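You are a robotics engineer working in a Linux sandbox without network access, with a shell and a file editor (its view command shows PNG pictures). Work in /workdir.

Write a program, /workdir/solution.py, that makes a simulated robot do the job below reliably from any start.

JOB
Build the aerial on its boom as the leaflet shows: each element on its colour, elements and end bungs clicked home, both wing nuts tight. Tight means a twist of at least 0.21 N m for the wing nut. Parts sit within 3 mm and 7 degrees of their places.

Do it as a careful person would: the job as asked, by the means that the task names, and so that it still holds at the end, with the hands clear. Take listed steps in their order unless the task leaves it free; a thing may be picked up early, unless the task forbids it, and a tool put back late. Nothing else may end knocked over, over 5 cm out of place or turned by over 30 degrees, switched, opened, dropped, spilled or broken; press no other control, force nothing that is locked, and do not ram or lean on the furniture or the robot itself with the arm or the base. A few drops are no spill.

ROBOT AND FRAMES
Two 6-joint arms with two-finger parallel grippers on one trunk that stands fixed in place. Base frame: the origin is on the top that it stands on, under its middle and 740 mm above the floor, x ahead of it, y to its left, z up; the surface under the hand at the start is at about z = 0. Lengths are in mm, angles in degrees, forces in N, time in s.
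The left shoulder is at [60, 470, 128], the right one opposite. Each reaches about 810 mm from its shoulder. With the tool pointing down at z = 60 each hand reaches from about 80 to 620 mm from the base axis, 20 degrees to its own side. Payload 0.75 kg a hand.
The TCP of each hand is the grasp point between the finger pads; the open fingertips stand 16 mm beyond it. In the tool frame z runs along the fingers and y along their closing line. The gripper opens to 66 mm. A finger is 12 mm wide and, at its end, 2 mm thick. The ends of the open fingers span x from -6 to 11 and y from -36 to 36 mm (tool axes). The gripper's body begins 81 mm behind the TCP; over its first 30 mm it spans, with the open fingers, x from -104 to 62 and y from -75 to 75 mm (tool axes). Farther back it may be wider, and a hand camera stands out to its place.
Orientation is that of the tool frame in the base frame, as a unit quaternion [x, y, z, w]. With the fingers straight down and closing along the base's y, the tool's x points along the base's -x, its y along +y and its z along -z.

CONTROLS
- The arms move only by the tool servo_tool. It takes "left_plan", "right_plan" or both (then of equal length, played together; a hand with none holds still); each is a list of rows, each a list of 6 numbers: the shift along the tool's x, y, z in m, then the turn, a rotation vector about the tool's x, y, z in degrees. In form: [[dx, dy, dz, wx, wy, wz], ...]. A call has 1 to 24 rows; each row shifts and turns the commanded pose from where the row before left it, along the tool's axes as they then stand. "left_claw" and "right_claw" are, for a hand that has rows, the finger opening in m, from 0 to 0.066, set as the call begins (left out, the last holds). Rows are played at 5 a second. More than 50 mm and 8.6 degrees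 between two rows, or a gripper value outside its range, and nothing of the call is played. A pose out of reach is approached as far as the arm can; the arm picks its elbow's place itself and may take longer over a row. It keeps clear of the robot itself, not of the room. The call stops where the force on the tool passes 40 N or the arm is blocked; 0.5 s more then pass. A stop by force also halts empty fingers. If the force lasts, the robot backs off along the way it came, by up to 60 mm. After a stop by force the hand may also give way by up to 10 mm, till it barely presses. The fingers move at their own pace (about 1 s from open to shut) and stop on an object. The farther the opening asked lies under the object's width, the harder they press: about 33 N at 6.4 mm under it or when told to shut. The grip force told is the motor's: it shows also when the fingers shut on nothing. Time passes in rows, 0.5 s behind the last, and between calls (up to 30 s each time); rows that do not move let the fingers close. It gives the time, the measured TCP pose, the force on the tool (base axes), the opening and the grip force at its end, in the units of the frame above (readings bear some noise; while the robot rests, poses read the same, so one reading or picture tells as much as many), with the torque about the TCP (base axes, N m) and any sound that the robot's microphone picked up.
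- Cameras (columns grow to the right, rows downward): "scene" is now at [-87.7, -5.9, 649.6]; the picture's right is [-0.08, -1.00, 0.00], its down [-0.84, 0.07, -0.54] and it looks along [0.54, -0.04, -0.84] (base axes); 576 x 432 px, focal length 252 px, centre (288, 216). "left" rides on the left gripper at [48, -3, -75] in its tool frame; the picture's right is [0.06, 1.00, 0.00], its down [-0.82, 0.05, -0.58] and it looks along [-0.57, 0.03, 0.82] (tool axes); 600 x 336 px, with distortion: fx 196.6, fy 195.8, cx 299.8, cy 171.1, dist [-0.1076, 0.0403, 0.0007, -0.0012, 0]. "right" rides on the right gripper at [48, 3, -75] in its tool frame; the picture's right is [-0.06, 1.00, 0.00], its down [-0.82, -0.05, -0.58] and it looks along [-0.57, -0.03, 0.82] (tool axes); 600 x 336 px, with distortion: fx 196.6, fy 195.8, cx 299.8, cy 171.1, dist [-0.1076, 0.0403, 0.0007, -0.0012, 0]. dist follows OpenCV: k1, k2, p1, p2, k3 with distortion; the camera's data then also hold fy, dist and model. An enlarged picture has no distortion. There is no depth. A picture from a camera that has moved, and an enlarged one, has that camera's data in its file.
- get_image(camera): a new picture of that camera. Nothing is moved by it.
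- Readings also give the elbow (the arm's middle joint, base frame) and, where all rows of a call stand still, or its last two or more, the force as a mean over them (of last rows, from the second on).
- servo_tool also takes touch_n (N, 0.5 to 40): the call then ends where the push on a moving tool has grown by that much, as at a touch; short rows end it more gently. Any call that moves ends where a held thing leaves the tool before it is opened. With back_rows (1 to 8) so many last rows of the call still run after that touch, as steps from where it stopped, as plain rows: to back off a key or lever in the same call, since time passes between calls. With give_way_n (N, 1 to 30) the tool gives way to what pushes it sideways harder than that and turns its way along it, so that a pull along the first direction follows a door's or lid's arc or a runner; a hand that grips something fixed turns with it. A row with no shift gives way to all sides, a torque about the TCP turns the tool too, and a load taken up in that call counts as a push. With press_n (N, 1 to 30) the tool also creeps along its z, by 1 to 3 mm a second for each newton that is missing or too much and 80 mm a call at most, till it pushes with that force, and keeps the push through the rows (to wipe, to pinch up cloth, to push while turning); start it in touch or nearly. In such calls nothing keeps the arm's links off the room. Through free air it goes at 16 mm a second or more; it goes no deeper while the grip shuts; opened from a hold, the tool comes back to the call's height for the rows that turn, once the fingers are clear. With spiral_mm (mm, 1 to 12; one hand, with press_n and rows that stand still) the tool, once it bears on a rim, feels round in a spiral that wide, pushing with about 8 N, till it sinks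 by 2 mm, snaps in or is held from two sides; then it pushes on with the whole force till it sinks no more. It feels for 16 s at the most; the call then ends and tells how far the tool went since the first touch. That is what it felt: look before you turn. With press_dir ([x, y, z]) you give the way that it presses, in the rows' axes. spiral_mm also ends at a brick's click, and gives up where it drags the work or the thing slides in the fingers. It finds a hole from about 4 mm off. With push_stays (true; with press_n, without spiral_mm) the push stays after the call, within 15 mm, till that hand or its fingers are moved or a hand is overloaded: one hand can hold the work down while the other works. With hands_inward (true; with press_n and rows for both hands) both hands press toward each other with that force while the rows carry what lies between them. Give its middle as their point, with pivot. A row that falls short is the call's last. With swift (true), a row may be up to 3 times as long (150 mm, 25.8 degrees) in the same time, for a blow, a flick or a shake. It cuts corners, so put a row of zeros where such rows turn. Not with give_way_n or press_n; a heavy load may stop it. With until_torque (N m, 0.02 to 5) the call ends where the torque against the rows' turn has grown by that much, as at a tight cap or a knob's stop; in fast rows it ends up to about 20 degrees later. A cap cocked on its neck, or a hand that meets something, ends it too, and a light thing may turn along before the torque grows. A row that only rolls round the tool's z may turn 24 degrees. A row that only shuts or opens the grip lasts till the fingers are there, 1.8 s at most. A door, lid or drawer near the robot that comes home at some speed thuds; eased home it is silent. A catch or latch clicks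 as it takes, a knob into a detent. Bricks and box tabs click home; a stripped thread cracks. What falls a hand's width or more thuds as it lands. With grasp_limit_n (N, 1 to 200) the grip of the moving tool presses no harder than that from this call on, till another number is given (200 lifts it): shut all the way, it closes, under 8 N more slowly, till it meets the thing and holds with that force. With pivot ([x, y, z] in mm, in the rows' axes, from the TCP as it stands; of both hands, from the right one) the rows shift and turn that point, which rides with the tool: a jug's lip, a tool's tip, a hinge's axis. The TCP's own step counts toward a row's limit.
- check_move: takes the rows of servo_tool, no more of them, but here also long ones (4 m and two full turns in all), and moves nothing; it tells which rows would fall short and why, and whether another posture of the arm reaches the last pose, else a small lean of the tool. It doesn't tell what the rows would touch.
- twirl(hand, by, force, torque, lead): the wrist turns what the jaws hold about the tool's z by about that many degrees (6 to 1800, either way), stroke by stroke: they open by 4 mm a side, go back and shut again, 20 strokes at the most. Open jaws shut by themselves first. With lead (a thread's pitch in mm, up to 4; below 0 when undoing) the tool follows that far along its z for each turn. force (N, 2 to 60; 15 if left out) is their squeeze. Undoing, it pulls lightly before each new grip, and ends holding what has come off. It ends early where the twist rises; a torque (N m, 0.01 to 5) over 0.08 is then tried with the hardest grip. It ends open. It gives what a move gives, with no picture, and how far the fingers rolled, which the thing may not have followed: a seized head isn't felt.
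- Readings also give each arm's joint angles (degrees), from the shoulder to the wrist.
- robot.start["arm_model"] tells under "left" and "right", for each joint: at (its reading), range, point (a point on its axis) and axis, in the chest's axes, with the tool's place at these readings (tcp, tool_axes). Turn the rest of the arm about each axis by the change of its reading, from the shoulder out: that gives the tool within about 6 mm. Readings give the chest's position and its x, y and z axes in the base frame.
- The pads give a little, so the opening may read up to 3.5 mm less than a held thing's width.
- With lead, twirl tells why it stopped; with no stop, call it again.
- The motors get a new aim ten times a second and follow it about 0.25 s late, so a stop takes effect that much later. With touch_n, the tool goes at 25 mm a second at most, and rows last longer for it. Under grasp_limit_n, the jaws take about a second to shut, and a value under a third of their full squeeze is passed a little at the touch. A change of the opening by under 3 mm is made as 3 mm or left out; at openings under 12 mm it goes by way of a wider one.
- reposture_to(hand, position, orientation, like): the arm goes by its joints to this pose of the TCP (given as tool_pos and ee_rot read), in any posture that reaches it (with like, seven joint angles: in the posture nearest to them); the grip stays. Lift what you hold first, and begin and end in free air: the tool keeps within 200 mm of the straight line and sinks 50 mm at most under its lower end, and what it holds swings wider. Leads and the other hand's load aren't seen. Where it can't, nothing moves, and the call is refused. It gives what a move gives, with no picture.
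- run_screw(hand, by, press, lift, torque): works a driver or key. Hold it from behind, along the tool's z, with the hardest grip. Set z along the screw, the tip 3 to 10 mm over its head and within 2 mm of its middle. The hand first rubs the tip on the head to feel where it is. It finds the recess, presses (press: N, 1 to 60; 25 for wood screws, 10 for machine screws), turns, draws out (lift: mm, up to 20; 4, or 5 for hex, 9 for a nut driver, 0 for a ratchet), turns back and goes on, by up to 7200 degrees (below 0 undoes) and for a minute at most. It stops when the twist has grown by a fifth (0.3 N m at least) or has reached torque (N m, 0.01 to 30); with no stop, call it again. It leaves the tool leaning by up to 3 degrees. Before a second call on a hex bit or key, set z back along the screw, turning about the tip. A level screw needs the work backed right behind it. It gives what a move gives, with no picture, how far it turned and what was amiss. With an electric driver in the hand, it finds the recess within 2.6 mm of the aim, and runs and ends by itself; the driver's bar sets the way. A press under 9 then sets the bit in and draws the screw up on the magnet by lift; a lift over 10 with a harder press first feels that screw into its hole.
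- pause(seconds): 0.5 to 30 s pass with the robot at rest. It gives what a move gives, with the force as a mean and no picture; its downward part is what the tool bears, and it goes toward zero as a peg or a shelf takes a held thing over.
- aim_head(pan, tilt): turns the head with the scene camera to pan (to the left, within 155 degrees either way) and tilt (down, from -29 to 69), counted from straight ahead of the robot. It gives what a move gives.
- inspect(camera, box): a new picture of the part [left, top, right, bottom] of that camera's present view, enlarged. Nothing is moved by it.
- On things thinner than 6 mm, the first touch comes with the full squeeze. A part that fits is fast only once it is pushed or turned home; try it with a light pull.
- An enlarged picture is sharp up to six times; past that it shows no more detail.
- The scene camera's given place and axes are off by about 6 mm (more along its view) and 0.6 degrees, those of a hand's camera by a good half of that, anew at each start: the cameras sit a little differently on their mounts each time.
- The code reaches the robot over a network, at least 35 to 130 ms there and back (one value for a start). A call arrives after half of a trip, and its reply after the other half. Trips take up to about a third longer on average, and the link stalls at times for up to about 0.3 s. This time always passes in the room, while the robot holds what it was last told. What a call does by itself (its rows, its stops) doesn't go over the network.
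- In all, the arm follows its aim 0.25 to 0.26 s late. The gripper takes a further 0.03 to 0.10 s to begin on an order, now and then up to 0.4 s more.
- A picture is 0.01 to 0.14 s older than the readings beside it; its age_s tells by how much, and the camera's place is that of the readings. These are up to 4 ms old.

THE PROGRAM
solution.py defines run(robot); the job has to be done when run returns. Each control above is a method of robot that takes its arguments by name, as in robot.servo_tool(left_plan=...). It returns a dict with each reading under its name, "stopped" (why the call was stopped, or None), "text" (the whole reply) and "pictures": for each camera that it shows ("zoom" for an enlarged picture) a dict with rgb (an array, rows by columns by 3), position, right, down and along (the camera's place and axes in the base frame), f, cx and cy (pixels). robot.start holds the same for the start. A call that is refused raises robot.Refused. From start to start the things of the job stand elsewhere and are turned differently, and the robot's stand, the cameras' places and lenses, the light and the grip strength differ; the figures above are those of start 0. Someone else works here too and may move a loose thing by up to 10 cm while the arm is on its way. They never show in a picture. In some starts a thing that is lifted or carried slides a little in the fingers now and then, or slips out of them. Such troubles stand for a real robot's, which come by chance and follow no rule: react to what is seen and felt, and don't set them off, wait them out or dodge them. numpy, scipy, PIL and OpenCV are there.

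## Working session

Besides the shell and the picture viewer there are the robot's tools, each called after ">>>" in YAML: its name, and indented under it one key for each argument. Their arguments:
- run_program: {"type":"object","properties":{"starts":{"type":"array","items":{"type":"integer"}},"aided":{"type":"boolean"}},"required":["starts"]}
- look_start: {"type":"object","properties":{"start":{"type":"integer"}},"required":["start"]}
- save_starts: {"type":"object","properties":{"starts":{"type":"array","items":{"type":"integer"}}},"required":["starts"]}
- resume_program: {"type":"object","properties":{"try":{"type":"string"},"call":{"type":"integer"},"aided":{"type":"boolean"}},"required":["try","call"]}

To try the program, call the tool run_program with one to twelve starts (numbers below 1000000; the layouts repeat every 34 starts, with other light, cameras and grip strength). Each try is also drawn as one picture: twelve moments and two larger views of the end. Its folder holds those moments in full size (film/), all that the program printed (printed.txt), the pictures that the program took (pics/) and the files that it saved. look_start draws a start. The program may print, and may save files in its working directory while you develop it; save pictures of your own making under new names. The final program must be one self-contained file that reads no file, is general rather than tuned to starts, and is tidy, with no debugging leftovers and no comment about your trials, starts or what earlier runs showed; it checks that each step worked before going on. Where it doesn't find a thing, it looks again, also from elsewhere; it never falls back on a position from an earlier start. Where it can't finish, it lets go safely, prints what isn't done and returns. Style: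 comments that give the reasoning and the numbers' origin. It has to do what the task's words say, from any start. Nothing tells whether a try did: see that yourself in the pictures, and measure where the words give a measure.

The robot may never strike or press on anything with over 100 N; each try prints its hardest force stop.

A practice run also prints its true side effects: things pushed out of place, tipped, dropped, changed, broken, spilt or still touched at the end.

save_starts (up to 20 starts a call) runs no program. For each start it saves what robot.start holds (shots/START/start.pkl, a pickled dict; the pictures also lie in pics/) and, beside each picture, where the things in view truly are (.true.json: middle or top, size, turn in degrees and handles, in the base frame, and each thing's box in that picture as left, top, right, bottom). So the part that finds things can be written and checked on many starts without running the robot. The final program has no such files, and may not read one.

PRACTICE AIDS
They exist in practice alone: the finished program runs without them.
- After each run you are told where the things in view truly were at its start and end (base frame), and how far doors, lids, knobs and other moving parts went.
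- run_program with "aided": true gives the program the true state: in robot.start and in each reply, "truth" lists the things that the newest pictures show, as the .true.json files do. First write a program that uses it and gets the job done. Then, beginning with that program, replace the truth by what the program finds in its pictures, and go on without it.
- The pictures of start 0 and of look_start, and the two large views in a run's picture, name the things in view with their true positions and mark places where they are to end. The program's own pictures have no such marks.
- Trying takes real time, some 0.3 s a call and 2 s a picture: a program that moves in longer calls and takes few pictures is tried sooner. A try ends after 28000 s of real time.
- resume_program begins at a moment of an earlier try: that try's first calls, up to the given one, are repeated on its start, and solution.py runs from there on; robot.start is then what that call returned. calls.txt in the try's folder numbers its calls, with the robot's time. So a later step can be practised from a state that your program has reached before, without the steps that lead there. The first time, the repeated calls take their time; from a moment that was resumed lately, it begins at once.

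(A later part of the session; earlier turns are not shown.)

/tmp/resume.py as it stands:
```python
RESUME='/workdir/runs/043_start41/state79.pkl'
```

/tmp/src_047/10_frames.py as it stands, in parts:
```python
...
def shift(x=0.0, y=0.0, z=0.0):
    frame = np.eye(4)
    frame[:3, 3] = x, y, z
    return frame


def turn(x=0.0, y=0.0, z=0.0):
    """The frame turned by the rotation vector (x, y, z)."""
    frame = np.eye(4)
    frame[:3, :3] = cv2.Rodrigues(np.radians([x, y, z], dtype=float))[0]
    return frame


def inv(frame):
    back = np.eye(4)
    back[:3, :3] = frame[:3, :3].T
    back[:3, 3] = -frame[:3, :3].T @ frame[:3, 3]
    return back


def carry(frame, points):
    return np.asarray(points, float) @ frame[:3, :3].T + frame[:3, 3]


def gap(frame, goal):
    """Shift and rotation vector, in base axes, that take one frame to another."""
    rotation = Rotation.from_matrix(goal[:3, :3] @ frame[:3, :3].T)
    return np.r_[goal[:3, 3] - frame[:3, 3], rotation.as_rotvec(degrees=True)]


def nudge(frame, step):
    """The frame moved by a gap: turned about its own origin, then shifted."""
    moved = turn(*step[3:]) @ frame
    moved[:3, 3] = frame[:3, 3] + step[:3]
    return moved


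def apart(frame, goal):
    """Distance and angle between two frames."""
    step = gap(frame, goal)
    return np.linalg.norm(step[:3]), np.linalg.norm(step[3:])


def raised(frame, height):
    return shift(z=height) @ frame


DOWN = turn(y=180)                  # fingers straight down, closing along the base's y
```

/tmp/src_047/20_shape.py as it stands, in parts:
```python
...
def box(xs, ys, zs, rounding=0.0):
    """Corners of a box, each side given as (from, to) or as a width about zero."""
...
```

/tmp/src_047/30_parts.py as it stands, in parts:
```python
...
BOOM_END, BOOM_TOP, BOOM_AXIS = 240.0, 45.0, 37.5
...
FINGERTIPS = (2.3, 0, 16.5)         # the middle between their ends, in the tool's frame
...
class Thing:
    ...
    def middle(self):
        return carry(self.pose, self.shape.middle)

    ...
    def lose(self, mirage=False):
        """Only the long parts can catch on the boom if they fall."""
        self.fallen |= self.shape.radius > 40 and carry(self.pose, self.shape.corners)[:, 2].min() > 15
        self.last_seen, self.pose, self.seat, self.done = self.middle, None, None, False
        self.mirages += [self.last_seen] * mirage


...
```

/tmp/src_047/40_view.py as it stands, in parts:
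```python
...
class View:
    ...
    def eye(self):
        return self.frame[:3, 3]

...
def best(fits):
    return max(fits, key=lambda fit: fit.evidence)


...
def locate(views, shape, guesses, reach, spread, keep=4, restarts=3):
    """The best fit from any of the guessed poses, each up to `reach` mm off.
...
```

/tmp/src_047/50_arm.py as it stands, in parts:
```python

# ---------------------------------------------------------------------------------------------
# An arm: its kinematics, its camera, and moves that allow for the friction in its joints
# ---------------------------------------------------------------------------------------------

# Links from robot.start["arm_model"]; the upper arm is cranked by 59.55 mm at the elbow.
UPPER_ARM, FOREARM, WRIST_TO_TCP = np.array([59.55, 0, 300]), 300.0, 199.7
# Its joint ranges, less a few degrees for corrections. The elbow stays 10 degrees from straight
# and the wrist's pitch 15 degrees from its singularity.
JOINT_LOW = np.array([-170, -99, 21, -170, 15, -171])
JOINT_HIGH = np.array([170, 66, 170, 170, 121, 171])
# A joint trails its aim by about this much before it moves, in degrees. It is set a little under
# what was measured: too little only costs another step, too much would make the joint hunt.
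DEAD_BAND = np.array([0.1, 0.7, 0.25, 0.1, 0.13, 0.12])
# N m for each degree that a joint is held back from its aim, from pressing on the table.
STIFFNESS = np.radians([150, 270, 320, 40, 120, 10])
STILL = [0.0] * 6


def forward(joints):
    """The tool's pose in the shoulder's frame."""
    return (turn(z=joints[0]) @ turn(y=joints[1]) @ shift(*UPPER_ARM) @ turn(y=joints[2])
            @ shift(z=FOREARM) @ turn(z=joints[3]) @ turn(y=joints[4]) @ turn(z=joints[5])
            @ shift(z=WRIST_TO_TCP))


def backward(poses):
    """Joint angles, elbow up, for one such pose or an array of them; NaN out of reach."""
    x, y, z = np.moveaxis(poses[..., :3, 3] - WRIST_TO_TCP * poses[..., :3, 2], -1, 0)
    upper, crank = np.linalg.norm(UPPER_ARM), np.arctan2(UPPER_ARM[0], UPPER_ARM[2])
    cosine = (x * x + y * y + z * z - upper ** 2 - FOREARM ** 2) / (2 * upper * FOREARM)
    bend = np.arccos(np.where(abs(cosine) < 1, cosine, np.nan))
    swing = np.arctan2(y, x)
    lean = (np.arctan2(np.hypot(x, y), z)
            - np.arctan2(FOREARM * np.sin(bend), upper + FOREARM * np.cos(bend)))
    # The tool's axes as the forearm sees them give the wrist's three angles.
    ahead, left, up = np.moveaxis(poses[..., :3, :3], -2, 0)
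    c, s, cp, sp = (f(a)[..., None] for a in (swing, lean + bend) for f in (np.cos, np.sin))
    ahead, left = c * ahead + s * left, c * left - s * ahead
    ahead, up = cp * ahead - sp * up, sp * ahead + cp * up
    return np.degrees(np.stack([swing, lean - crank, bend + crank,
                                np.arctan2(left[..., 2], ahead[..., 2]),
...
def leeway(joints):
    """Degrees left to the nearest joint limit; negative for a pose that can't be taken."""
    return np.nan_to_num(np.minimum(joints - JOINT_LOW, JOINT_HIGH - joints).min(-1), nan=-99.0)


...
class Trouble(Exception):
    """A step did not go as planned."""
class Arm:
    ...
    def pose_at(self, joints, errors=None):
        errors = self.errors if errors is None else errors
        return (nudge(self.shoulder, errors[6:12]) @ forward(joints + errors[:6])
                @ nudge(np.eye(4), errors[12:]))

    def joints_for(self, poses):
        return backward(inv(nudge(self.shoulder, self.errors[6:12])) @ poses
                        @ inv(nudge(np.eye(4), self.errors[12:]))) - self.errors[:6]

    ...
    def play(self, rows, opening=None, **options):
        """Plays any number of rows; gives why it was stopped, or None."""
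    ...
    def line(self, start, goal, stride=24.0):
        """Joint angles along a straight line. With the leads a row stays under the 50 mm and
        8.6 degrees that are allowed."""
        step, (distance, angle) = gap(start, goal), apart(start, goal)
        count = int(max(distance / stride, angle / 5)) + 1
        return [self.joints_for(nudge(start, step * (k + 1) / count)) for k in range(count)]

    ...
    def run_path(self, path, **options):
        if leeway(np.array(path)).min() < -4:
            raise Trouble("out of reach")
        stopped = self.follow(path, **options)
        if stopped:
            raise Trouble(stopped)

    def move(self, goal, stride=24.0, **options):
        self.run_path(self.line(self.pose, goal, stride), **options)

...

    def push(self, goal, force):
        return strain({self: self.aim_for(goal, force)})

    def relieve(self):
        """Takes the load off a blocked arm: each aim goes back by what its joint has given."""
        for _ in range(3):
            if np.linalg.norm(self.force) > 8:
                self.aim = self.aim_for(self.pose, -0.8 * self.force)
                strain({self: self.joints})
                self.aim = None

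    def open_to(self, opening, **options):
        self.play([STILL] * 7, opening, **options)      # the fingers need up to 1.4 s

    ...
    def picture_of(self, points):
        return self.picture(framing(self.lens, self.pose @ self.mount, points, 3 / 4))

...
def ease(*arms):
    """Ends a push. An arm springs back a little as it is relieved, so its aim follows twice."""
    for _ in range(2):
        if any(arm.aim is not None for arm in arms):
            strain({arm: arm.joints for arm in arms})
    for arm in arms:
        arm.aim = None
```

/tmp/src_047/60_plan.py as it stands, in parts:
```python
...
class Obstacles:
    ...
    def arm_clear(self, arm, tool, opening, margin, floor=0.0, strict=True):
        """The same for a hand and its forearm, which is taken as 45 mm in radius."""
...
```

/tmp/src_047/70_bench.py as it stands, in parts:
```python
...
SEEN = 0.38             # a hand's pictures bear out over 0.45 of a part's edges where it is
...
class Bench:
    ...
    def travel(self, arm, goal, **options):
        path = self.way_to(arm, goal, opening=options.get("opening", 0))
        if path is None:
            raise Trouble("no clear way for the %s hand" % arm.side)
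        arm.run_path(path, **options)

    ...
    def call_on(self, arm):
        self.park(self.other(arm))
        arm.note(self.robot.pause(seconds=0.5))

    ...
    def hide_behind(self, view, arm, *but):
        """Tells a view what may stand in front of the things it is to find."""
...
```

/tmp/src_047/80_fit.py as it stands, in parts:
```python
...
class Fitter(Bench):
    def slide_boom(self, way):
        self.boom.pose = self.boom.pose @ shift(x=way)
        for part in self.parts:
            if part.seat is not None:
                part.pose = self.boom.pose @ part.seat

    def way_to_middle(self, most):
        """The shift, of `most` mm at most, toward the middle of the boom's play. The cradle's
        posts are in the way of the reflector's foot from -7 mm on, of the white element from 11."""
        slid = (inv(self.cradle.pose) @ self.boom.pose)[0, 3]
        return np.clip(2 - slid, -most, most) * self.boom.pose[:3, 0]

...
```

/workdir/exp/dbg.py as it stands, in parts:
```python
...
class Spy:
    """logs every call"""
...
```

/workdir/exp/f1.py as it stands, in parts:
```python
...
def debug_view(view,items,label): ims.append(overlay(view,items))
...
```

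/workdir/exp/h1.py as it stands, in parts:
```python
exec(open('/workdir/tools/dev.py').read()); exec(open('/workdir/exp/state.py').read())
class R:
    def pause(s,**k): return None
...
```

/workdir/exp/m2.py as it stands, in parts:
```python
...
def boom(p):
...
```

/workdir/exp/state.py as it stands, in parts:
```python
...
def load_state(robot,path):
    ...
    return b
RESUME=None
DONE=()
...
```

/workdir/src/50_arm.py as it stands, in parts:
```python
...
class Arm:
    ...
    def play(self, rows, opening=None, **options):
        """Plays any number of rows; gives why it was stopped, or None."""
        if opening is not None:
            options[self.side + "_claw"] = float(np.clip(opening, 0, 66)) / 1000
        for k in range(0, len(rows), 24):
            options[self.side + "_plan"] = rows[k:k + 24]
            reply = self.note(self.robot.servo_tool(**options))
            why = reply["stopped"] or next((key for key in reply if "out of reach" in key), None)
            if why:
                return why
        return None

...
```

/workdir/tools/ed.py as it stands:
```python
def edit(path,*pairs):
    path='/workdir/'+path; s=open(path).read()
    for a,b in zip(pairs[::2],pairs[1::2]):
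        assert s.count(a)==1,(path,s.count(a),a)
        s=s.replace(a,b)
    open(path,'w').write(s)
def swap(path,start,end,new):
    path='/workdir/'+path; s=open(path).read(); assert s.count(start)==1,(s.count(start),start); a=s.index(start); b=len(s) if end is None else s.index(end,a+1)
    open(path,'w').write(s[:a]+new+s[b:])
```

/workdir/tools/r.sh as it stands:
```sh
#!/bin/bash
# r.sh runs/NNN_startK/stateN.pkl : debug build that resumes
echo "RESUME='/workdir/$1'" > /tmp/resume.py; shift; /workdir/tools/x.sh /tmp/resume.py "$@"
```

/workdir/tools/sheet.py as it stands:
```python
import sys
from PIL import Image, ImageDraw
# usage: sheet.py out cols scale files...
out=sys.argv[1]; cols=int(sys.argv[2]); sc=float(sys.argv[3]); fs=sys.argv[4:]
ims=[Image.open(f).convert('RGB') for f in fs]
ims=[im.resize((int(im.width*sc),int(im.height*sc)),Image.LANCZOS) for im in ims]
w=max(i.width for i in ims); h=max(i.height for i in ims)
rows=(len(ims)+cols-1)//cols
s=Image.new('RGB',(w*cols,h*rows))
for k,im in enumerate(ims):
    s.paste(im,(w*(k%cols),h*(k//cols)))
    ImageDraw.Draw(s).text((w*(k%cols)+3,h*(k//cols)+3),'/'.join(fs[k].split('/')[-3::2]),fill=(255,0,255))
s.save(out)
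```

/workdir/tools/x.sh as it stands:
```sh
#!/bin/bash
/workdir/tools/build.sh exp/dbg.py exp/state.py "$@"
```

```bash
cd /workdir && python3 - <<'E'
import sys; sys.path.insert(0,'/workdir/tools')
from ed import *
swap('src/50_arm.py','    def move(','    def push(','''    def rates(self, joints, point):
        """How a frame that rides on the tool moves for a degree of each joint, row by row."""
        pose = self.pose_at(joints) @ point
        return np.array([gap(pose, self.pose_at(joints + 0.01 * step) @ point)
                         for step in np.eye(6)]) / 0.01

    @property
    def focus(self):
        """What has to be in the right place: the held part, or else the fingertips."""
        return shift(*FINGERTIPS) if self.held is None else self.grip

    def sparing(self, joints):
        """The change to these angles that leaves the shoulder's pitch as it is, if the elbow and
        the wrist can make up for it with under a degree of tilt. That joint sticks most, and far
        out its errors come to 5 mm of height."""
        rates, stay = self.rates(joints, self.focus), self.joints[1] - joints[1]
        weighed = rates * (1, 1, 1, 0.3, 0.3, 0.3)
        others = np.linalg.lstsq(np.delete(weighed, 1, 0).T, -stay * weighed[1], rcond=None)[0]
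        change = np.insert(others, 1, stay)
        return change * (np.linalg.norm((change @ rates)[3:]) < 1 and abs(stay) < 1.5)

    def move(self, goal, stride=24.0, **options):
        path = np.array(self.line(self.pose, goal, stride))
        if np.isfinite(path).all() and SPARING: #DBG
        #REAL if np.isfinite(path).all():
            path += np.linspace(0, self.sparing(path[-1]), len(path) + 1)[1:]
        self.run_path(list(path), **options)

    def settle(self, goal, across=0.6, height=1.2, strict=True):
        """Each correction scatters by about 0.7 mm, so it is repeated till one lands close.

        Against something solid the corrections would only add up to a push; friction alone shows
        as up to 8 N."""
        for attempt in range(10):
            miss, slack = gap(self.pose @ self.focus, goal @ self.focus), 1 + attempt / 10
            self.attempts = attempt #DBG
            if np.linalg.norm(self.force) > 13:
                self.relieve()
                break
            if (np.hypot(*miss[:2]) < across * slack and abs(miss[2]) < height * slack
                    and np.linalg.norm(miss[3:]) < across * slack + 0.8):
                return
            self.move(goal, 8.0)
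        if strict and np.linalg.norm(miss[:3]) > 4 + height:
            raise Trouble("something is in the way of the %s hand" % self.side)

    def aim_for(self, goal, force):
        """The joints' aims that push toward `goal` with a force at the fingertips: each lies as
        far ahead as its joint gives under its share. An aim that is merely moved on along the
        push would slew the soft arm sideways by half of that way."""
        joints = self.joints_for(goal)
        give = np.degrees(self.rates(joints, shift(*FINGERTIPS))[:, :3] / 1000) @ force / STIFFNESS
        return joints + give + np.clip(give, -DEAD_BAND, DEAD_BAND)

''')
edit('exp/state.py','RESUME=None','SPARING=True\nRESUME=None')
E
grep -n "torque" src/*.py | grep -v "^src/85" | head
cat > exp/e34.py <<'E'
def run(robot):
    global SPARING
    robot = Spy(robot)
    b = load_state(robot, RESUME)
    rng = np.random.default_rng(0)
    arm = b.arms[1]
    b.call_on(arm)
    for name, base in (('far', shift(378, -5, 130) @ DOWN), ('mid', shift(378, -250, 120) @ DOWN), ('near', shift(230, -300, 90) @ DOWN), ('lean', shift(450, -350, 90) @ DOWN @ turn(y=40))):
        base = next(t for t in (base @ turn(z=r) for r in (0, 90, -90, 180)) if leeway(arm.joints_for(t)) > 10)
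        b.travel(arm, raised(base, 30))
        print(name, arm.joints.round())
        for SPARING in (False, True):
            N, E, D, A = [], [], [], []
            for rep in range(10):
                tool = shift(*rng.normal(0, 2.0, 3)) @ base
                arm.move(raised(shift(*rng.normal(0, 8.0, 2)) @ tool, 20), 8.0); arm.move(tool, 4.0)
                arm.settle(tool, 0.5, 1.2, strict=False)
                err = lambda t: gap(t @ arm.focus, arm.pose @ arm.focus)
                N.append(arm.attempts); E.append(err(tool)[:3]); A.append(np.linalg.norm(err(tool)[3:]))
                arm.move(raised(tool, -10), 2.0); D.append(err(raised(tool, -10))[:3])
            rms = lambda v: np.sqrt(np.mean(np.square(v), 0)).round(2)
            print(' ', SPARING, 'tries', N, 'settled', rms(E), 'tilt %.2f' % max(A), 'descent rms', rms(D), 'max', abs(np.array(D)).max(0).round(1))
E
ls runs/047_start44/state*.pkl | sort -V | head -3; f=$(ls runs/047_start44/state*.pkl | sort -V | head -1); tools/r.sh $f exp/e34.py
```

```text
runs/047_start44/state94.pkl
runs/047_start44/state120.pkl
runs/047_start44/state145.pkl
2624 solution.py
```

>>> resume_program:
  try: "047_start44"
  call: 94
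  aided: true

```text
start 44: the program crashed; ended at 227 s after 2 calls; force stops 0; side effects: none; picture: runs/048_start44/film.png
truly, at the start (base frame, mm): 
truly, at the end (base frame, mm): 
Traceback (most recent call last):
  File "solution.py", line 2612, in run
    b.travel(arm, raised(base, 30))
    ~~~~~~~~^^^^^^^^^^^^^^^^^^^^^^^
  File "solution.py", line 1550, in travel
    raise Trouble("no clear way for the %s hand" % arm.side)
<run_path>.Trouble: no clear way for the right hand
```

```bash
cd /workdir && sed -i "s/shift(378, -5, 130)/shift(372, -15, 100)/; s/shift(378, -250, 120)/shift(378, -250, 100)/; s/if leeway(arm.joints_for(t)) > 10)/if leeway(arm.joints_for(t)) > 5 and b.way_to(arm, raised(t, 20)) is not None)/; s/raised(base, 30)/raised(base, 20)/" exp/e34.py && tools/r.sh runs/047_start44/state94.pkl exp/e34.py
```

```text
2624 solution.py
```

>>> resume_program:
  try: "047_start44"
  call: 94
  aided: true

```text
start 44: the program ran to its end; ended at 1017 s after 423 calls; force stops 0; side effects: none; picture: runs/049_start44/film.png
truly, at the start (base frame, mm): 
truly, at the end (base frame, mm): 
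far [57. 45. 40. -3. 93. 54.]
  False tries [3, 2, 1, 1, 2, 2, 1, 4, 3, 1] settled [0.33 0.26 0.81] tilt 0.39 descent rms [0.67 0.6  3.61] max [1.1 1.2 5.8]
  True tries [5, 2, 4, 4, 5, 1, 3, 2, 1, 3] settled [0.3  0.19 0.86] tilt 0.61 descent rms [0.52 0.5  1.48] max [1.  0.9 2.3]
mid [ 36.  10. 100.  -2.  69.  32.]
  False tries [5, 1, 0, 2, 3, 3, 1, 6, 4, 1] settled [0.27 0.24 0.63] tilt 0.31 descent rms [0.95 0.51 1.94] max [1.9 1.  3.9]
  True tries [2, 3, 2, 1, 3, 2, 3, 3, 2, 1] settled [0.3  0.27 0.4 ] tilt 0.83 descent rms [0.68 0.81 1.39] max [1.2 1.5 3.5]
near [ 46. -17. 131.  -3.  64.  44.]
  False tries [2, 2, 3, 2, 3, 4, 1, 2, 1, 4] settled [0.31 0.26 0.44] tilt 0.48 descent rms [0.67 0.55 0.5 ] max [1.5 1.  1.2]
  True tries [1, 2, 1, 1, 2, 4, 1, 2, 1, 3] settled [0.26 0.3  0.32] tilt 0.65 descent rms [0.84 0.95 0.65] max [1.3 1.4 1.3]
lean [ 14.  41.  61.   7. 116.  13.]
  False tries [1, 0, 3, 2, 3, 2, 2, 2, 4, 3] settled [0.3  0.27 0.41] tilt 0.45 descent rms [0.69 0.6  2.25] max [1.  1.2 4. ]
  True tries [2, 2, 1, 2, 2, 2, 1, 1, 2, 0] settled [0.27 0.28 0.67] tilt 1.03 descent rms [0.44 0.45 1.51] max [0.8 0.8 2.7]
```

```bash
cd /workdir && python3 - <<'E'
import sys; sys.path.insert(0,'/workdir/tools')
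from ed import *
edit('src/50_arm.py','''        if np.isfinite(path).all() and SPARING: #DBG
        #REAL if np.isfinite(path).all():
''','''        if np.isfinite(path).all() and path[-1, 2] < 110:       # with the elbow well open
''','''            self.attempts = attempt #DBG
''','')
edit('exp/state.py','SPARING=True\n','')
open('/workdir/src/85_nuts.py','w').write('''

# ---------------------------------------------------------------------------------------------
# Wing nuts: the fingertips, one each side of the boss, push the wings round like a fork
# ---------------------------------------------------------------------------------------------

FORK = 19.0             # the opening: 2.7 mm clear of the boss on each side
STROKE = 160.0          # the wrist rolls from this far one way to as far the other
CLEAR = 27.0            # drawn back this far, the fingertips pass 11 mm over the wings
# The twist grows by 0.006 N m a degree once the nut is down. A reading holds 0.03 N m of the
# wrist's friction and 0.04 of noise, so nearly twice the 0.21 that is asked leaves no doubt.
SNUG, TIGHT = 0.12, 0.40


class Fork:
    """A hand that rolls about the axis of its last joint, round a nut on its stud. The other
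    joints stay at rest meanwhile, so their friction holds the hand in place.

    Beside the reflector's upright there is no room for that unless the hand leans away."""

    def __init__(self, arm, nut, lean):
        self.arm, self.nut, self.axis = arm, nut, turn(*lean) @ DOWN
        # The lowest corner of a fingertip, 13.6 mm out, stays 2.5 mm over the nut's foot.
        self.depth = 11 - 2.5 - 13.6 * np.sin(np.radians(np.linalg.norm(lean))) - FINGERTIPS[2]
        self.axis = self.axis @ turn(z=-arm.joints_for(self.pose(0))[5])

    def pose(self, roll, back=0.0):
        """`roll` is the wrist's angle. The hand's axis crosses the nut's at the wings' middle."""
        return (shift(*carry(self.nut.pose, 11 * Z)) @ self.axis @ turn(z=roll)
                @ shift(z=self.depth - back) @ nudge(np.eye(4), self.arm.errors[12:]))

    def fits(self, obstacles):
        return all(obstacles.arm_clear(self.arm, self.pose(roll, back), FORK + 5, 2)
                   for roll in np.linspace(-STROKE, STROKE, 17) for back in (0, CLEAR))

    def entry(self):
        """The first roll at which the fingers come down midway between the wings, 40 degrees
        before they meet them."""
        wings = (inv(self.pose(0)) @ self.nut.pose)[:2, 0]
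        return (np.degrees(np.arctan2(wings[1], wings[0])) + STROKE) % 180 - STROKE

    def roll_to(self, end, step, **options):
        """Gives why it was stopped, if it was."""
        angle = end - self.arm.joints[5]
        count = int(abs(angle) / step) + 1
        stopped = self.arm.play([STILL[:5] + [float(angle / count)]] * count + [STILL], **options)
        if stopped and "force" in stopped:
            raise Trouble(stopped)
        return stopped or ""

    def come_down(self, tool, inward):
        """The shift `inward` is made last, when the fingers are round the boss."""
        arm, over = self.arm, tool @ shift(z=-18)
        self.roll_to(arm.joints_for(tool)[5], 23.0, opening=FORK)
        arm.move(over, 6.0)
        arm.settle(over, 1.0, 3.0)
        arm.move(tool @ shift(z=-3), 6.0)
        arm.move(shift(*inward) @ tool, 6.0)
        arm.settle(shift(*inward) @ tool, 1.0, 1.0)

    def spin(self, inward):
        """One stroke with the fingers apart; True if the nut has come down."""
        self.come_down(self.pose(self.entry()), inward)
        return "torque" in self.roll_to(STROKE, 8.0, until_torque=SNUG)

    def twist(self):
        """About the tool's z it is the last joint's own torque, free of the others' friction."""
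        readings = [self.arm.robot.pause(seconds=0.5)[self.arm.side + "_torque"] for _ in range(3)]
        return abs(self.arm.read[:3, 2] @ np.mean(readings, 0))

    def squeeze(self, inward):
        """One stroke with the fingers shut on the boss, since apart they ride up over the wings
        at 0.3 N m. Gives the twist that was reached, or None if the grip failed.

        The hand now turns about the nut's own axis, and bears down lightly: left to itself it
        would wander enough to lift the boom out of its cradle."""
        def turned(angle):
            return axis @ turn(z=-angle) @ inv(axis) @ halfway

        arm, axis, twist = self.arm, shift(*carry(self.nut.pose, 5 * Z)), None
        halfway = self.pose(self.entry() + 50, -1.5) @ shift(-FINGERTIPS[0])
        self.come_down(turned(-30), 0 * Z)
        arm.open_to(0)
        print('   squeezed', arm.opening, gap(turned(-30), arm.pose), arm.force) #DBG
        for angle in (-30, -20, *range(-12, 49, 6)):
            if arm.reply["stopped"] or not 10.5 < arm.opening < 15:     # the boss is 13.6 mm thick
                twist = None
                break
            arm.push(shift(*inward) @ turned(angle), -3 * Z)
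            twist = self.twist()
            print('   twist', angle, round(twist, 2), arm.opening, arm.force, gap(shift(*inward) @ turned(angle), arm.pose)) #DBG
            if twist > TIGHT:
                break
        ease(arm)
        return twist

    def withdraw(self):
        """Comes off the wings first, lest they lift the boom by their friction, and makes sure of
        its height, lest a finger undo the nut as the wrist rolls back."""
        arm = self.arm
        if arm.opening < FORK - 2:
            arm.open_to(FORK + 4)
        self.roll_to(arm.joints[5] - 20, 10.0)
        clear = self.pose(arm.joints[5], CLEAR)
        arm.move(clear, 8.0)
        arm.settle(clear, 3.0, 2.5)


class Screwer(Fitter):

    def fork_for(self, nut):
        """The most upright fork that has room, by the nearer arm if it can."""
        nut.pose = self.boom.pose @ nut.seat
        obstacles = self.obstacles(nut, self.boom, above=nut.pose[2, 3] + 4)
        arms = sorted(self.arms, key=lambda arm: apart(arm.shoulder, nut.pose)[0])
        for lean, arm, bearing in itertools.product((0, 12, 16, 20, 25), arms, (0, 30, -30, 180)):
            about = (self.boom.pose @ turn(z=bearing))[:3, 1]
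            fork = Fork(arm, nut, -lean * about)
            if np.isfinite(fork.axis).all() and fork.fits(obstacles):
                print('  fork', arm.side, lean, bearing) #DBG
                return fork
        raise Trouble("no hand has room to turn the %s" % nut.name)

    def see_nut(self, arm, nut):
        """A nut on its stud shows how its wings stand, and where the boom has slid to. It runs
        down from 6 to 12 mm under the tip. The boom can roll 9 degrees in its cradle."""
        for _ in range(2):
            place = shift(nut.seat[0, 3], 0, nut.home.tip - 9 - BOOM_AXIS)
            view = arm.picture_of(carry(nut.pose, box(56, 56, (-5, 25))))
            self.hide_behind(view, arm, nut, self.boom)
            fits = []
            for roll in (0, 9, -9):
                guesses = [self.boom.pose @ shift(z=BOOM_AXIS) @ turn(x=roll) @ place @ turn(z=yaw)
                           for yaw in range(0, 180, 12)]
                fits.append(locate([view], nut.shape, guesses, 8, (3, 3, 2, 1, 1, 8), keep=6))
                if fits[-1].support > 0.6:
                    break
            fit = best(fits)
            debug_view(view, [(nut.shape, fit.pose)], 'nut %.2f' % fit.support); print('  nut', np.array([f.support for f in fits]), carry(inv(self.boom.pose), fit.pose[:3, 3]), 'yaw %.0f' % np.degrees(np.arctan2(fit.pose[1, 0], fit.pose[0, 0])), fit.pose[:2, 2]) #DBG
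            if fit.support > SEEN:
                self.slide_boom((inv(self.boom.pose) @ fit.pose)[0, 3] - nut.seat[0, 3])
                nut.pose = fit.pose
                return
            arm.move(arm.pose @ shift(z=-20), 8.0)
        nut.lose()
        raise Trouble("the %s is not on its stud" % nut.name)

    def tighten(self, nut):
        """Half a turn a stroke; a nut has about six turns to go. Each stroke also draws the loose
        boom toward the middle of its play, or it would wander off. If the boom is left rolled
        over against the posts, up to two more squeezes right it."""
        fork = self.fork_for(nut)
        arm, snug, tight = fork.arm, False, 0
        self.call_on(arm)
        self.travel(arm, fork.pose(0, 45), opening=FORK + 4)
        arm.move(fork.pose(0, CLEAR), 8.0)
        for _ in range(28):
            self.see_nut(arm, nut)
            seen = inv(self.boom.pose) @ nut.pose
            if tight > 2 or tight and abs(seen[1, 2]) < np.sin(np.radians(4)):
                return
            inward = (self.way_to_middle(7.5) / 5
                      - np.clip(carry(seen, 8 * Z)[1], -6, 6) * self.boom.pose[:3, 1])
            if snug:
                twist = fork.squeeze(inward)
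                if twist is not None:
                    snug, tight = twist > SNUG, tight + (twist > TIGHT)
            else:
                snug = fork.spin(inward)
                print('  stroke', arm.joints[5].round(), snug, inward, gap(shift(*inward) @ fork.pose(arm.joints[5]), arm.pose)) #DBG
            fork.withdraw()
        if not tight:
            raise Trouble("the %s does not come tight" % nut.name)
''')
E
grep -n -E "^STATE|^MOVE|fork" runs/047_start44/printed.txt | sed -n '/ 1003 /,+4p'; grep -n -E "^STATE|^MOVE|fork" runs/047_start53/printed.txt | tail -22; grep -n -E "^STATE|^MOVE|fork" runs/047_start40/printed.txt | tail -8
```

```text
398:MOVE 1003 first nut right 0 mount [ 409. -409.   10.] mount
413:  fork left 0 0
453:STATE 1268 wall 2599 cpu 290 sim 2206
456:MOVE 1278 second nut left 30 move [203.  42.  10.] [178.  35.]
463:STATE 1296 wall 2653 cpu 300 sim 2256
312:MOVE 842 cover right 0 mount [260.  70.  12.] mount
329:STATE 876 wall 1900 cpu 238 sim 1607
332:MOVE 886 reflector left 0 mount [285. 247.  42.] mount
350:STATE 919 wall 2006 cpu 254 sim 1681
354:MOVE 930 first nut right 10 move [ 233. -290.    9.] [ 230. -290.]
361:STATE 948 wall 2059 cpu 262 sim 1734
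365:MOVE 958 first nut right 0 mount [ 230. -290.   10.] mount
381:  fork right 0 0
420:STATE 1195 wall 2545 cpu 285 sim 2156
426:MOVE 1217 second nut right 29 move [ 117. -270.    7.] [170. -80.]
433:STATE 1235 wall 2614 cpu 292 sim 2234
436:MOVE 1245 second nut left 0 mount [169. -80.  11.] mount
446:STATE 1269 wall 2692 cpu 304 sim 2298
449:MOVE 1278 second nut left 0 mount [260. 161.  11.] mount
465:  fork left 12 0
507:STATE 1530 wall 3233 cpu 326 sim 2775
508:  fork left 12 0
512:STATE 1544 wall 3253 cpu 327 sim 2797
513:  fork left 16 0
517:STATE 1559 wall 3272 cpu 327 sim 2820
518:  fork left 16 0
523:STATE 1577 wall 3300 cpu 328 sim 2851
582:STATE 1628 wall 3453 cpu 368 sim 3007
585:MOVE 1638 second nut right 32 free [ 483. -195.    6.] [ 238. -205.]
592:STATE 1657 wall 3505 cpu 378 sim 3062
595:MOVE 1667 second nut right 28 move [ 230. -199.    9.] [170. -80.]
602:STATE 1691 wall 3560 cpu 386 sim 3122
605:MOVE 1701 second nut left 0 mount [169. -79.  13.] mount
621:  fork left 12 0
659:STATE 1957 wall 4103 cpu 408 sim 3630
```

```bash
cd /workdir && cat exp/h1.py; for s in 37 41; do echo == $s; grep -n -E "second nut|^STATE" runs/047_start$s/printed.txt | cut -c1-140 | head -24; grep "^MOVE" runs/047_start$s/printed.txt | head -6; done; sed -n 28,44p runs/047_start41/printed.txt | cut -c1-200
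```

```text
exec(open('/workdir/tools/dev.py').read()); exec(open('/workdir/exp/state.py').read())
class R:
    def pause(s,**k): return None
def offline(path):
    real=Arm.note; Arm.note=lambda s,r:None
    b=load_state(R(),path); Arm.note=real; return b
== 37
20:[v20]  search second nut [339. -33.] 0.71 0.53
23:STATE 84 wall 406 cpu 60 sim 208
32:STATE 111 wall 448 cpu 63 sim 253
41:STATE 141 wall 497 cpu 69 sim 309
69:STATE 198 wall 591 cpu 75 sim 409
78:STATE 226 wall 648 cpu 85 sim 470
87:STATE 253 wall 692 cpu 91 sim 518
115:STATE 302 wall 778 cpu 98 sim 606
124:STATE 329 wall 827 cpu 104 sim 656
140:STATE 371 wall 899 cpu 111 sim 731
149:STATE 396 wall 961 cpu 124 sim 785
165:STATE 432 wall 1033 cpu 133 sim 851
174:STATE 463 wall 1092 cpu 141 sim 915
183:STATE 492 wall 1155 cpu 150 sim 973
196:STATE 525 wall 1237 cpu 165 sim 1038
205:STATE 557 wall 1306 cpu 173 sim 1099
219:STATE 598 wall 1383 cpu 186 sim 1176
228:STATE 624 wall 1433 cpu 192 sim 1223
242:STATE 659 wall 1506 cpu 202 sim 1284
263:STATE 702 wall 1606 cpu 216 sim 1360
284:STATE 746 wall 1701 cpu 231 sim 1445
290:STATE 763 wall 1736 cpu 238 sim 1477
301:STATE 790 wall 1780 cpu 247 sim 1522
321:STATE 833 wall 1867 cpu 260 sim 1601
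MOVE 93 block right 0 mount [ 453. -162.    8.] [200. -50.]
MOVE 120 first bung right 11 move [ 276. -139.   12.] [ 260. -128.]
MOVE 150 first bung right 0 mount [ 263. -138.    8.] mount
MOVE 208 reflector left 0 mount [353. 260.  42.] [440. 234.]
MOVE 234 second bung left 10 move [261. 129.  12.] [260.  88.]
MOVE 262 second bung left 5 mount [260.  99.  10.] mount
== 41
17:[v17]  search second nut [ 185. -426.] 0.7 0.7
20:STATE 80 wall 408 cpu 61 sim 207
29:STATE 110 wall 452 cpu 65 sim 254
31:MOVE 119 second nut right 39 free [ 185. -431.    7.] [ 161. -290.]
32:[v39]  spot second nut 0.73 [0.15 0.36 1.33 0.63 0.5  0.26]
33:[v40]  spot second nut 0.79 [ 0.22  0.09  1.26 -2.63 -1.07  0.2 ]
35:Trying again: the fingers missed the second nut
36:STATE 134 wall 486 cpu 70 sim 294
38:  gone second nut
39:[v42]  search second nut [ 174. -419.] 0.56 0.55
47:STATE 165 wall 534 cpu 77 sim 345
75:STATE 219 wall 616 cpu 83 sim 436
84:STATE 248 wall 668 cpu 88 sim 490
112:STATE 302 wall 756 cpu 94 sim 584
121:STATE 333 wall 811 cpu 100 sim 639
138:STATE 373 wall 880 cpu 108 sim 706
147:STATE 403 wall 931 cpu 116 sim 759
156:STATE 430 wall 982 cpu 124 sim 810
172:STATE 474 wall 1064 cpu 137 sim 887
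181:STATE 506 wall 1134 cpu 145 sim 949
190:STATE 530 wall 1205 cpu 158 sim 992
204:STATE 568 wall 1278 cpu 167 sim 1062
213:STATE 596 wall 1332 cpu 174 sim 1116
227:STATE 627 wall 1402 cpu 184 sim 1170
MOVE 89 block right 0 mount [261. -50.   8.] [170.  70.]
MOVE 119 second nut right 39 free [ 185. -431.    7.] [ 161. -290.]
MOVE 143 first bung right 10 move [213. 220.  12.] [272.  70.]
MOVE 174 first bung right 0 mount [259.  69.  10.] mount
MOVE 228 second bung left 10 move [165.  -8.  12.] [240. -26.]
MOVE 258 second bung left 0 mount [231. -19.   9.] mount
[v37]  spot block 0.92 [-0.7   0.41  1.58  0.06 -0.19 -0.06]
STATE 110 wall 452 cpu 65 sim 254
[v38]  slide 0.83 [ 0.1   0.   -0.04  0.   -0.    0.  ] 0.0
MOVE 119 second nut right 39 free [ 185. -431.    7.] [ 161. -290.]
[v39]  spot second nut 0.73 [0.15 0.36 1.33 0.63 0.5  0.26]
[v40]  spot second nut 0.79 [ 0.22  0.09  1.26 -2.63 -1.07  0.2 ]
  closed 11.6 8.2 [ 3.19 -0.91  2.36 -0.27 -0.59 -0.19]
Trying again: the fingers missed the second nut
STATE 134 wall 486 cpu 70 sim 294
[v41]  slide 0.83 [ 0.09  0.13 -0.04 -0.   -0.    0.  ] 0.0
  gone second nut
[v42]  search second nut [ 174. -419.] 0.56 0.55
MOVE 143 first bung right 10 move [213. 220.  12.] [272.  70.]
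[v43]  spot first bung 0.9 [-0.6   0.69  1.87 -0.04  0.29 -0.02]
[v44]  spot first bung 0.8 [-0.27 -0.15 -0.09  0.22  0.25  0.04]
  closed 15.8 17 [-0.25  0.48 -0.55  0.34  0.03  0.18]
[v45]  grip first bung 0.83 [-0.17  0.02 -0.93 -0.06  0.15 -0.05] 15.8
```

```bash
cd /workdir && awk -F'[# ]' '$2>=120 && $2<=134' runs/047_start41/log.txt | grep -v inspect | sed -E 's/\[[0-9]+\] //; s/servo_tool //; s/right_//g; s/ +/ /g; s/t=[0-9]+ //; s/\|.*//' | cut -c1-200; python3 tools/sheet.py /tmp/s.png 2 1 runs/047_start41/v039.jpg runs/047_start41/v040.jpg runs/047_start41/v042.jpg runs/047_start37/v241.jpg
```

```text
#120 pause {'seconds': 0.5} 
#121 {'claw': 0.022, 'plan': 16} p=[ 211.6 -429. 49.5] q=[ 7.8 -3.6 0. 137.9 6. 75.8 10.1] F=[1.3 1.2 0.4] T=[-0.03 0.1 0.03] w=21.8 g=0 
#123 {'plan': 7} p=[ 199.7 -424.5 28.6] q=[ 8.8 -1.4 0. 141.3 7.1 70.6 9.3] F=[ 1.4 -0.4 0.6] T=[-0.06 0.09 0.04] w=21.8 g=0 
#124 {'plan': 4} p=[ 199.1 -426.6 28.1] q=[ 8.5 -1.7 0. 141.7 6.8 70.2 9.2] F=[ 1.1 0.8 -1.3] T=[-0.01 -0.01 0.03] w=21.8 g=0 
#126 {'plan': 6} p=[ 191.5 -424.9 14.9] q=[ 11.2 -1.1 0. 144.3 5.9 65.8 12.8] F=[ 6.9 -2.1 17.3] T=[-0.15 0.28 0.01] w=23.1 g=4 
#127 {'plan': 5} p=[ 191.9 -425.2 15.3] q=[ 11.1 -1.3 0. 144.3 5.8 65.8 12.8] F=[1.14 0.29 0.34] T=[-0.04 0.07 0. ] w=21.8 g=0 STOP stopped in row 5 (right hand): the held thing left the tool; the com
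#128 {'claw': 0.0, 'plan': 7} p=[ 191.9 -425. 15.1] q=[ 11.2 -1.3 0. 144.2 5.9 65.7 12.9] F=[-0.29 -0.3 0.19] T=[ 0.03 0.04 -0.04] w=11.6 g=32 
#129 {'claw': 0.022, 'plan': 7} p=[ 191.7 -425.1 15. ] q=[ 11.2 -1.3 0. 144.3 5.8 65.7 12.9] F=[0.57 0.06 0.62] T=[ 0. 0.06 -0.02] w=22.4 g=0 
#130 {'plan': 5} p=[ 212.6 -425.2 52.8] q=[ 10.3 -4.5 0. 137.6 5. 76. 13.5] F=[ 0.3 -0.5 -0.3] T=[0.01 0.01 0.02] w=22.4 g=0 
#131 pause {'seconds': 0.5} 
#132 pause {'seconds': 0.5} 
#133 {'claw': 0.03, 'plan': 7} p=[ 213. -425.2 53. ] q=[ 10.3 -4.5 0. 137.6 5. 76. 13.4] F=[ 0.38 0.19 -0.76] T=[ 0.01 -0.01 -0.01] w=30.4 g=0 
#134 {'plan': 7} p=[ 228.5 -426.1 77.6] q=[ 9.5 -5.4 0. 132.5 4.5 82.1 13.3] F=[-0.1 0.9 -1. ] T=[ 0.01 -0.07 0.03] w=30.4 g=0 
```

View /tmp/s.png

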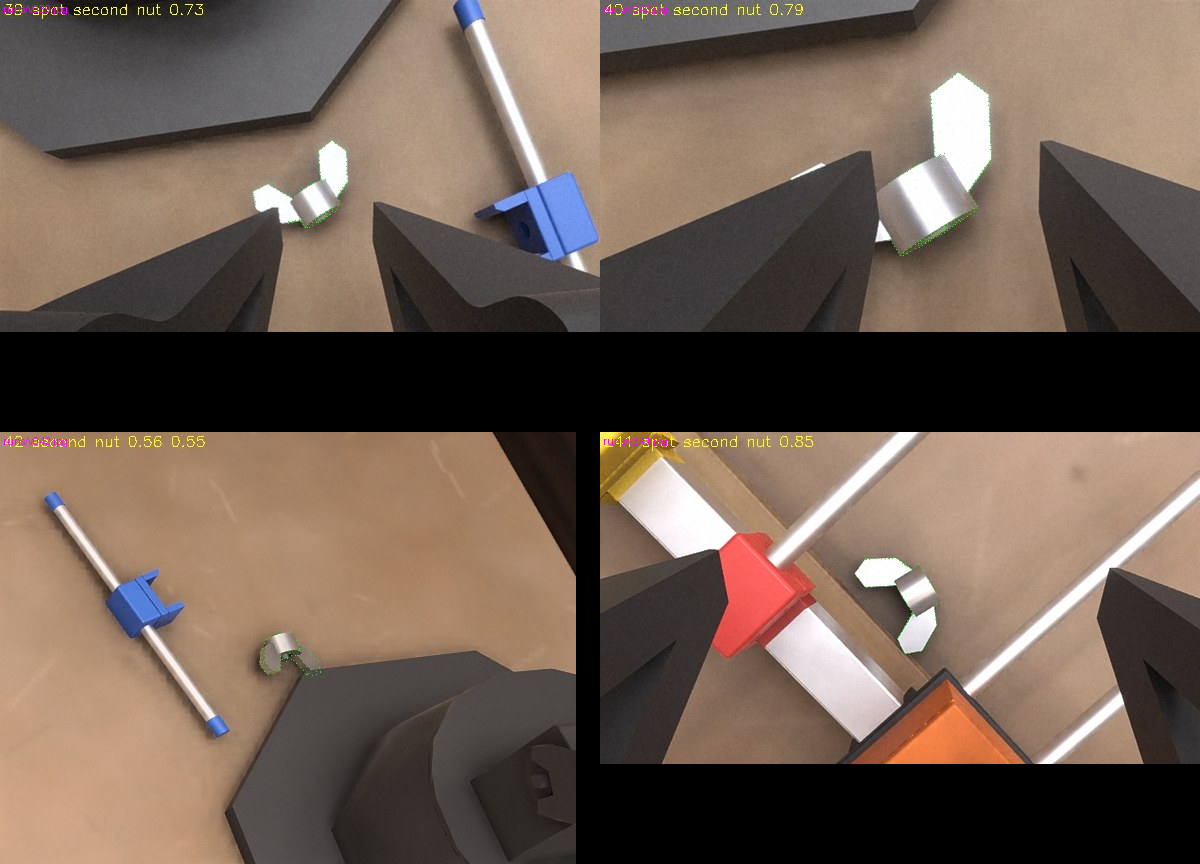

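```bash
cd /workdir && wc -l src/*.py && cat tools/build.sh tools/x.sh tools/r.sh && ls runs | tail -20
```

```text
    10 src/00_head.py
    54 src/10_frames.py
   119 src/20_shape.py
   288 src/30_parts.py
   245 src/40_view.py
   275 src/50_arm.py
   237 src/60_plan.py
   211 src/65_survey.py
   291 src/70_bench.py
   342 src/80_fit.py
   173 src/85_nuts.py
   311 src/90_job.py
  2556 total
#!/bin/bash
# build.sh [extra files...]: concatenates src (and the extra files) into solution.py
cd /workdir && cat src/*.py "$@" > solution.py && python3 -m py_compile solution.py && wc -l solution.py
#!/bin/bash
/workdir/tools/build.sh exp/dbg.py exp/state.py "$@"
#!/bin/bash
# r.sh runs/NNN_startK/stateN.pkl : debug build that resumes
echo "RESUME='/workdir/$1'" > /tmp/resume.py; shift; /workdir/tools/x.sh /tmp/resume.py "$@"
043_start44
043_start48
043_start53
044_start41
045_start41
046_start41
047_start34
047_start35
047_start36
047_start37
047_start39
047_start40
047_start41
047_start42
047_start43
047_start44
047_start48
047_start53
048_start44
049_start44
```

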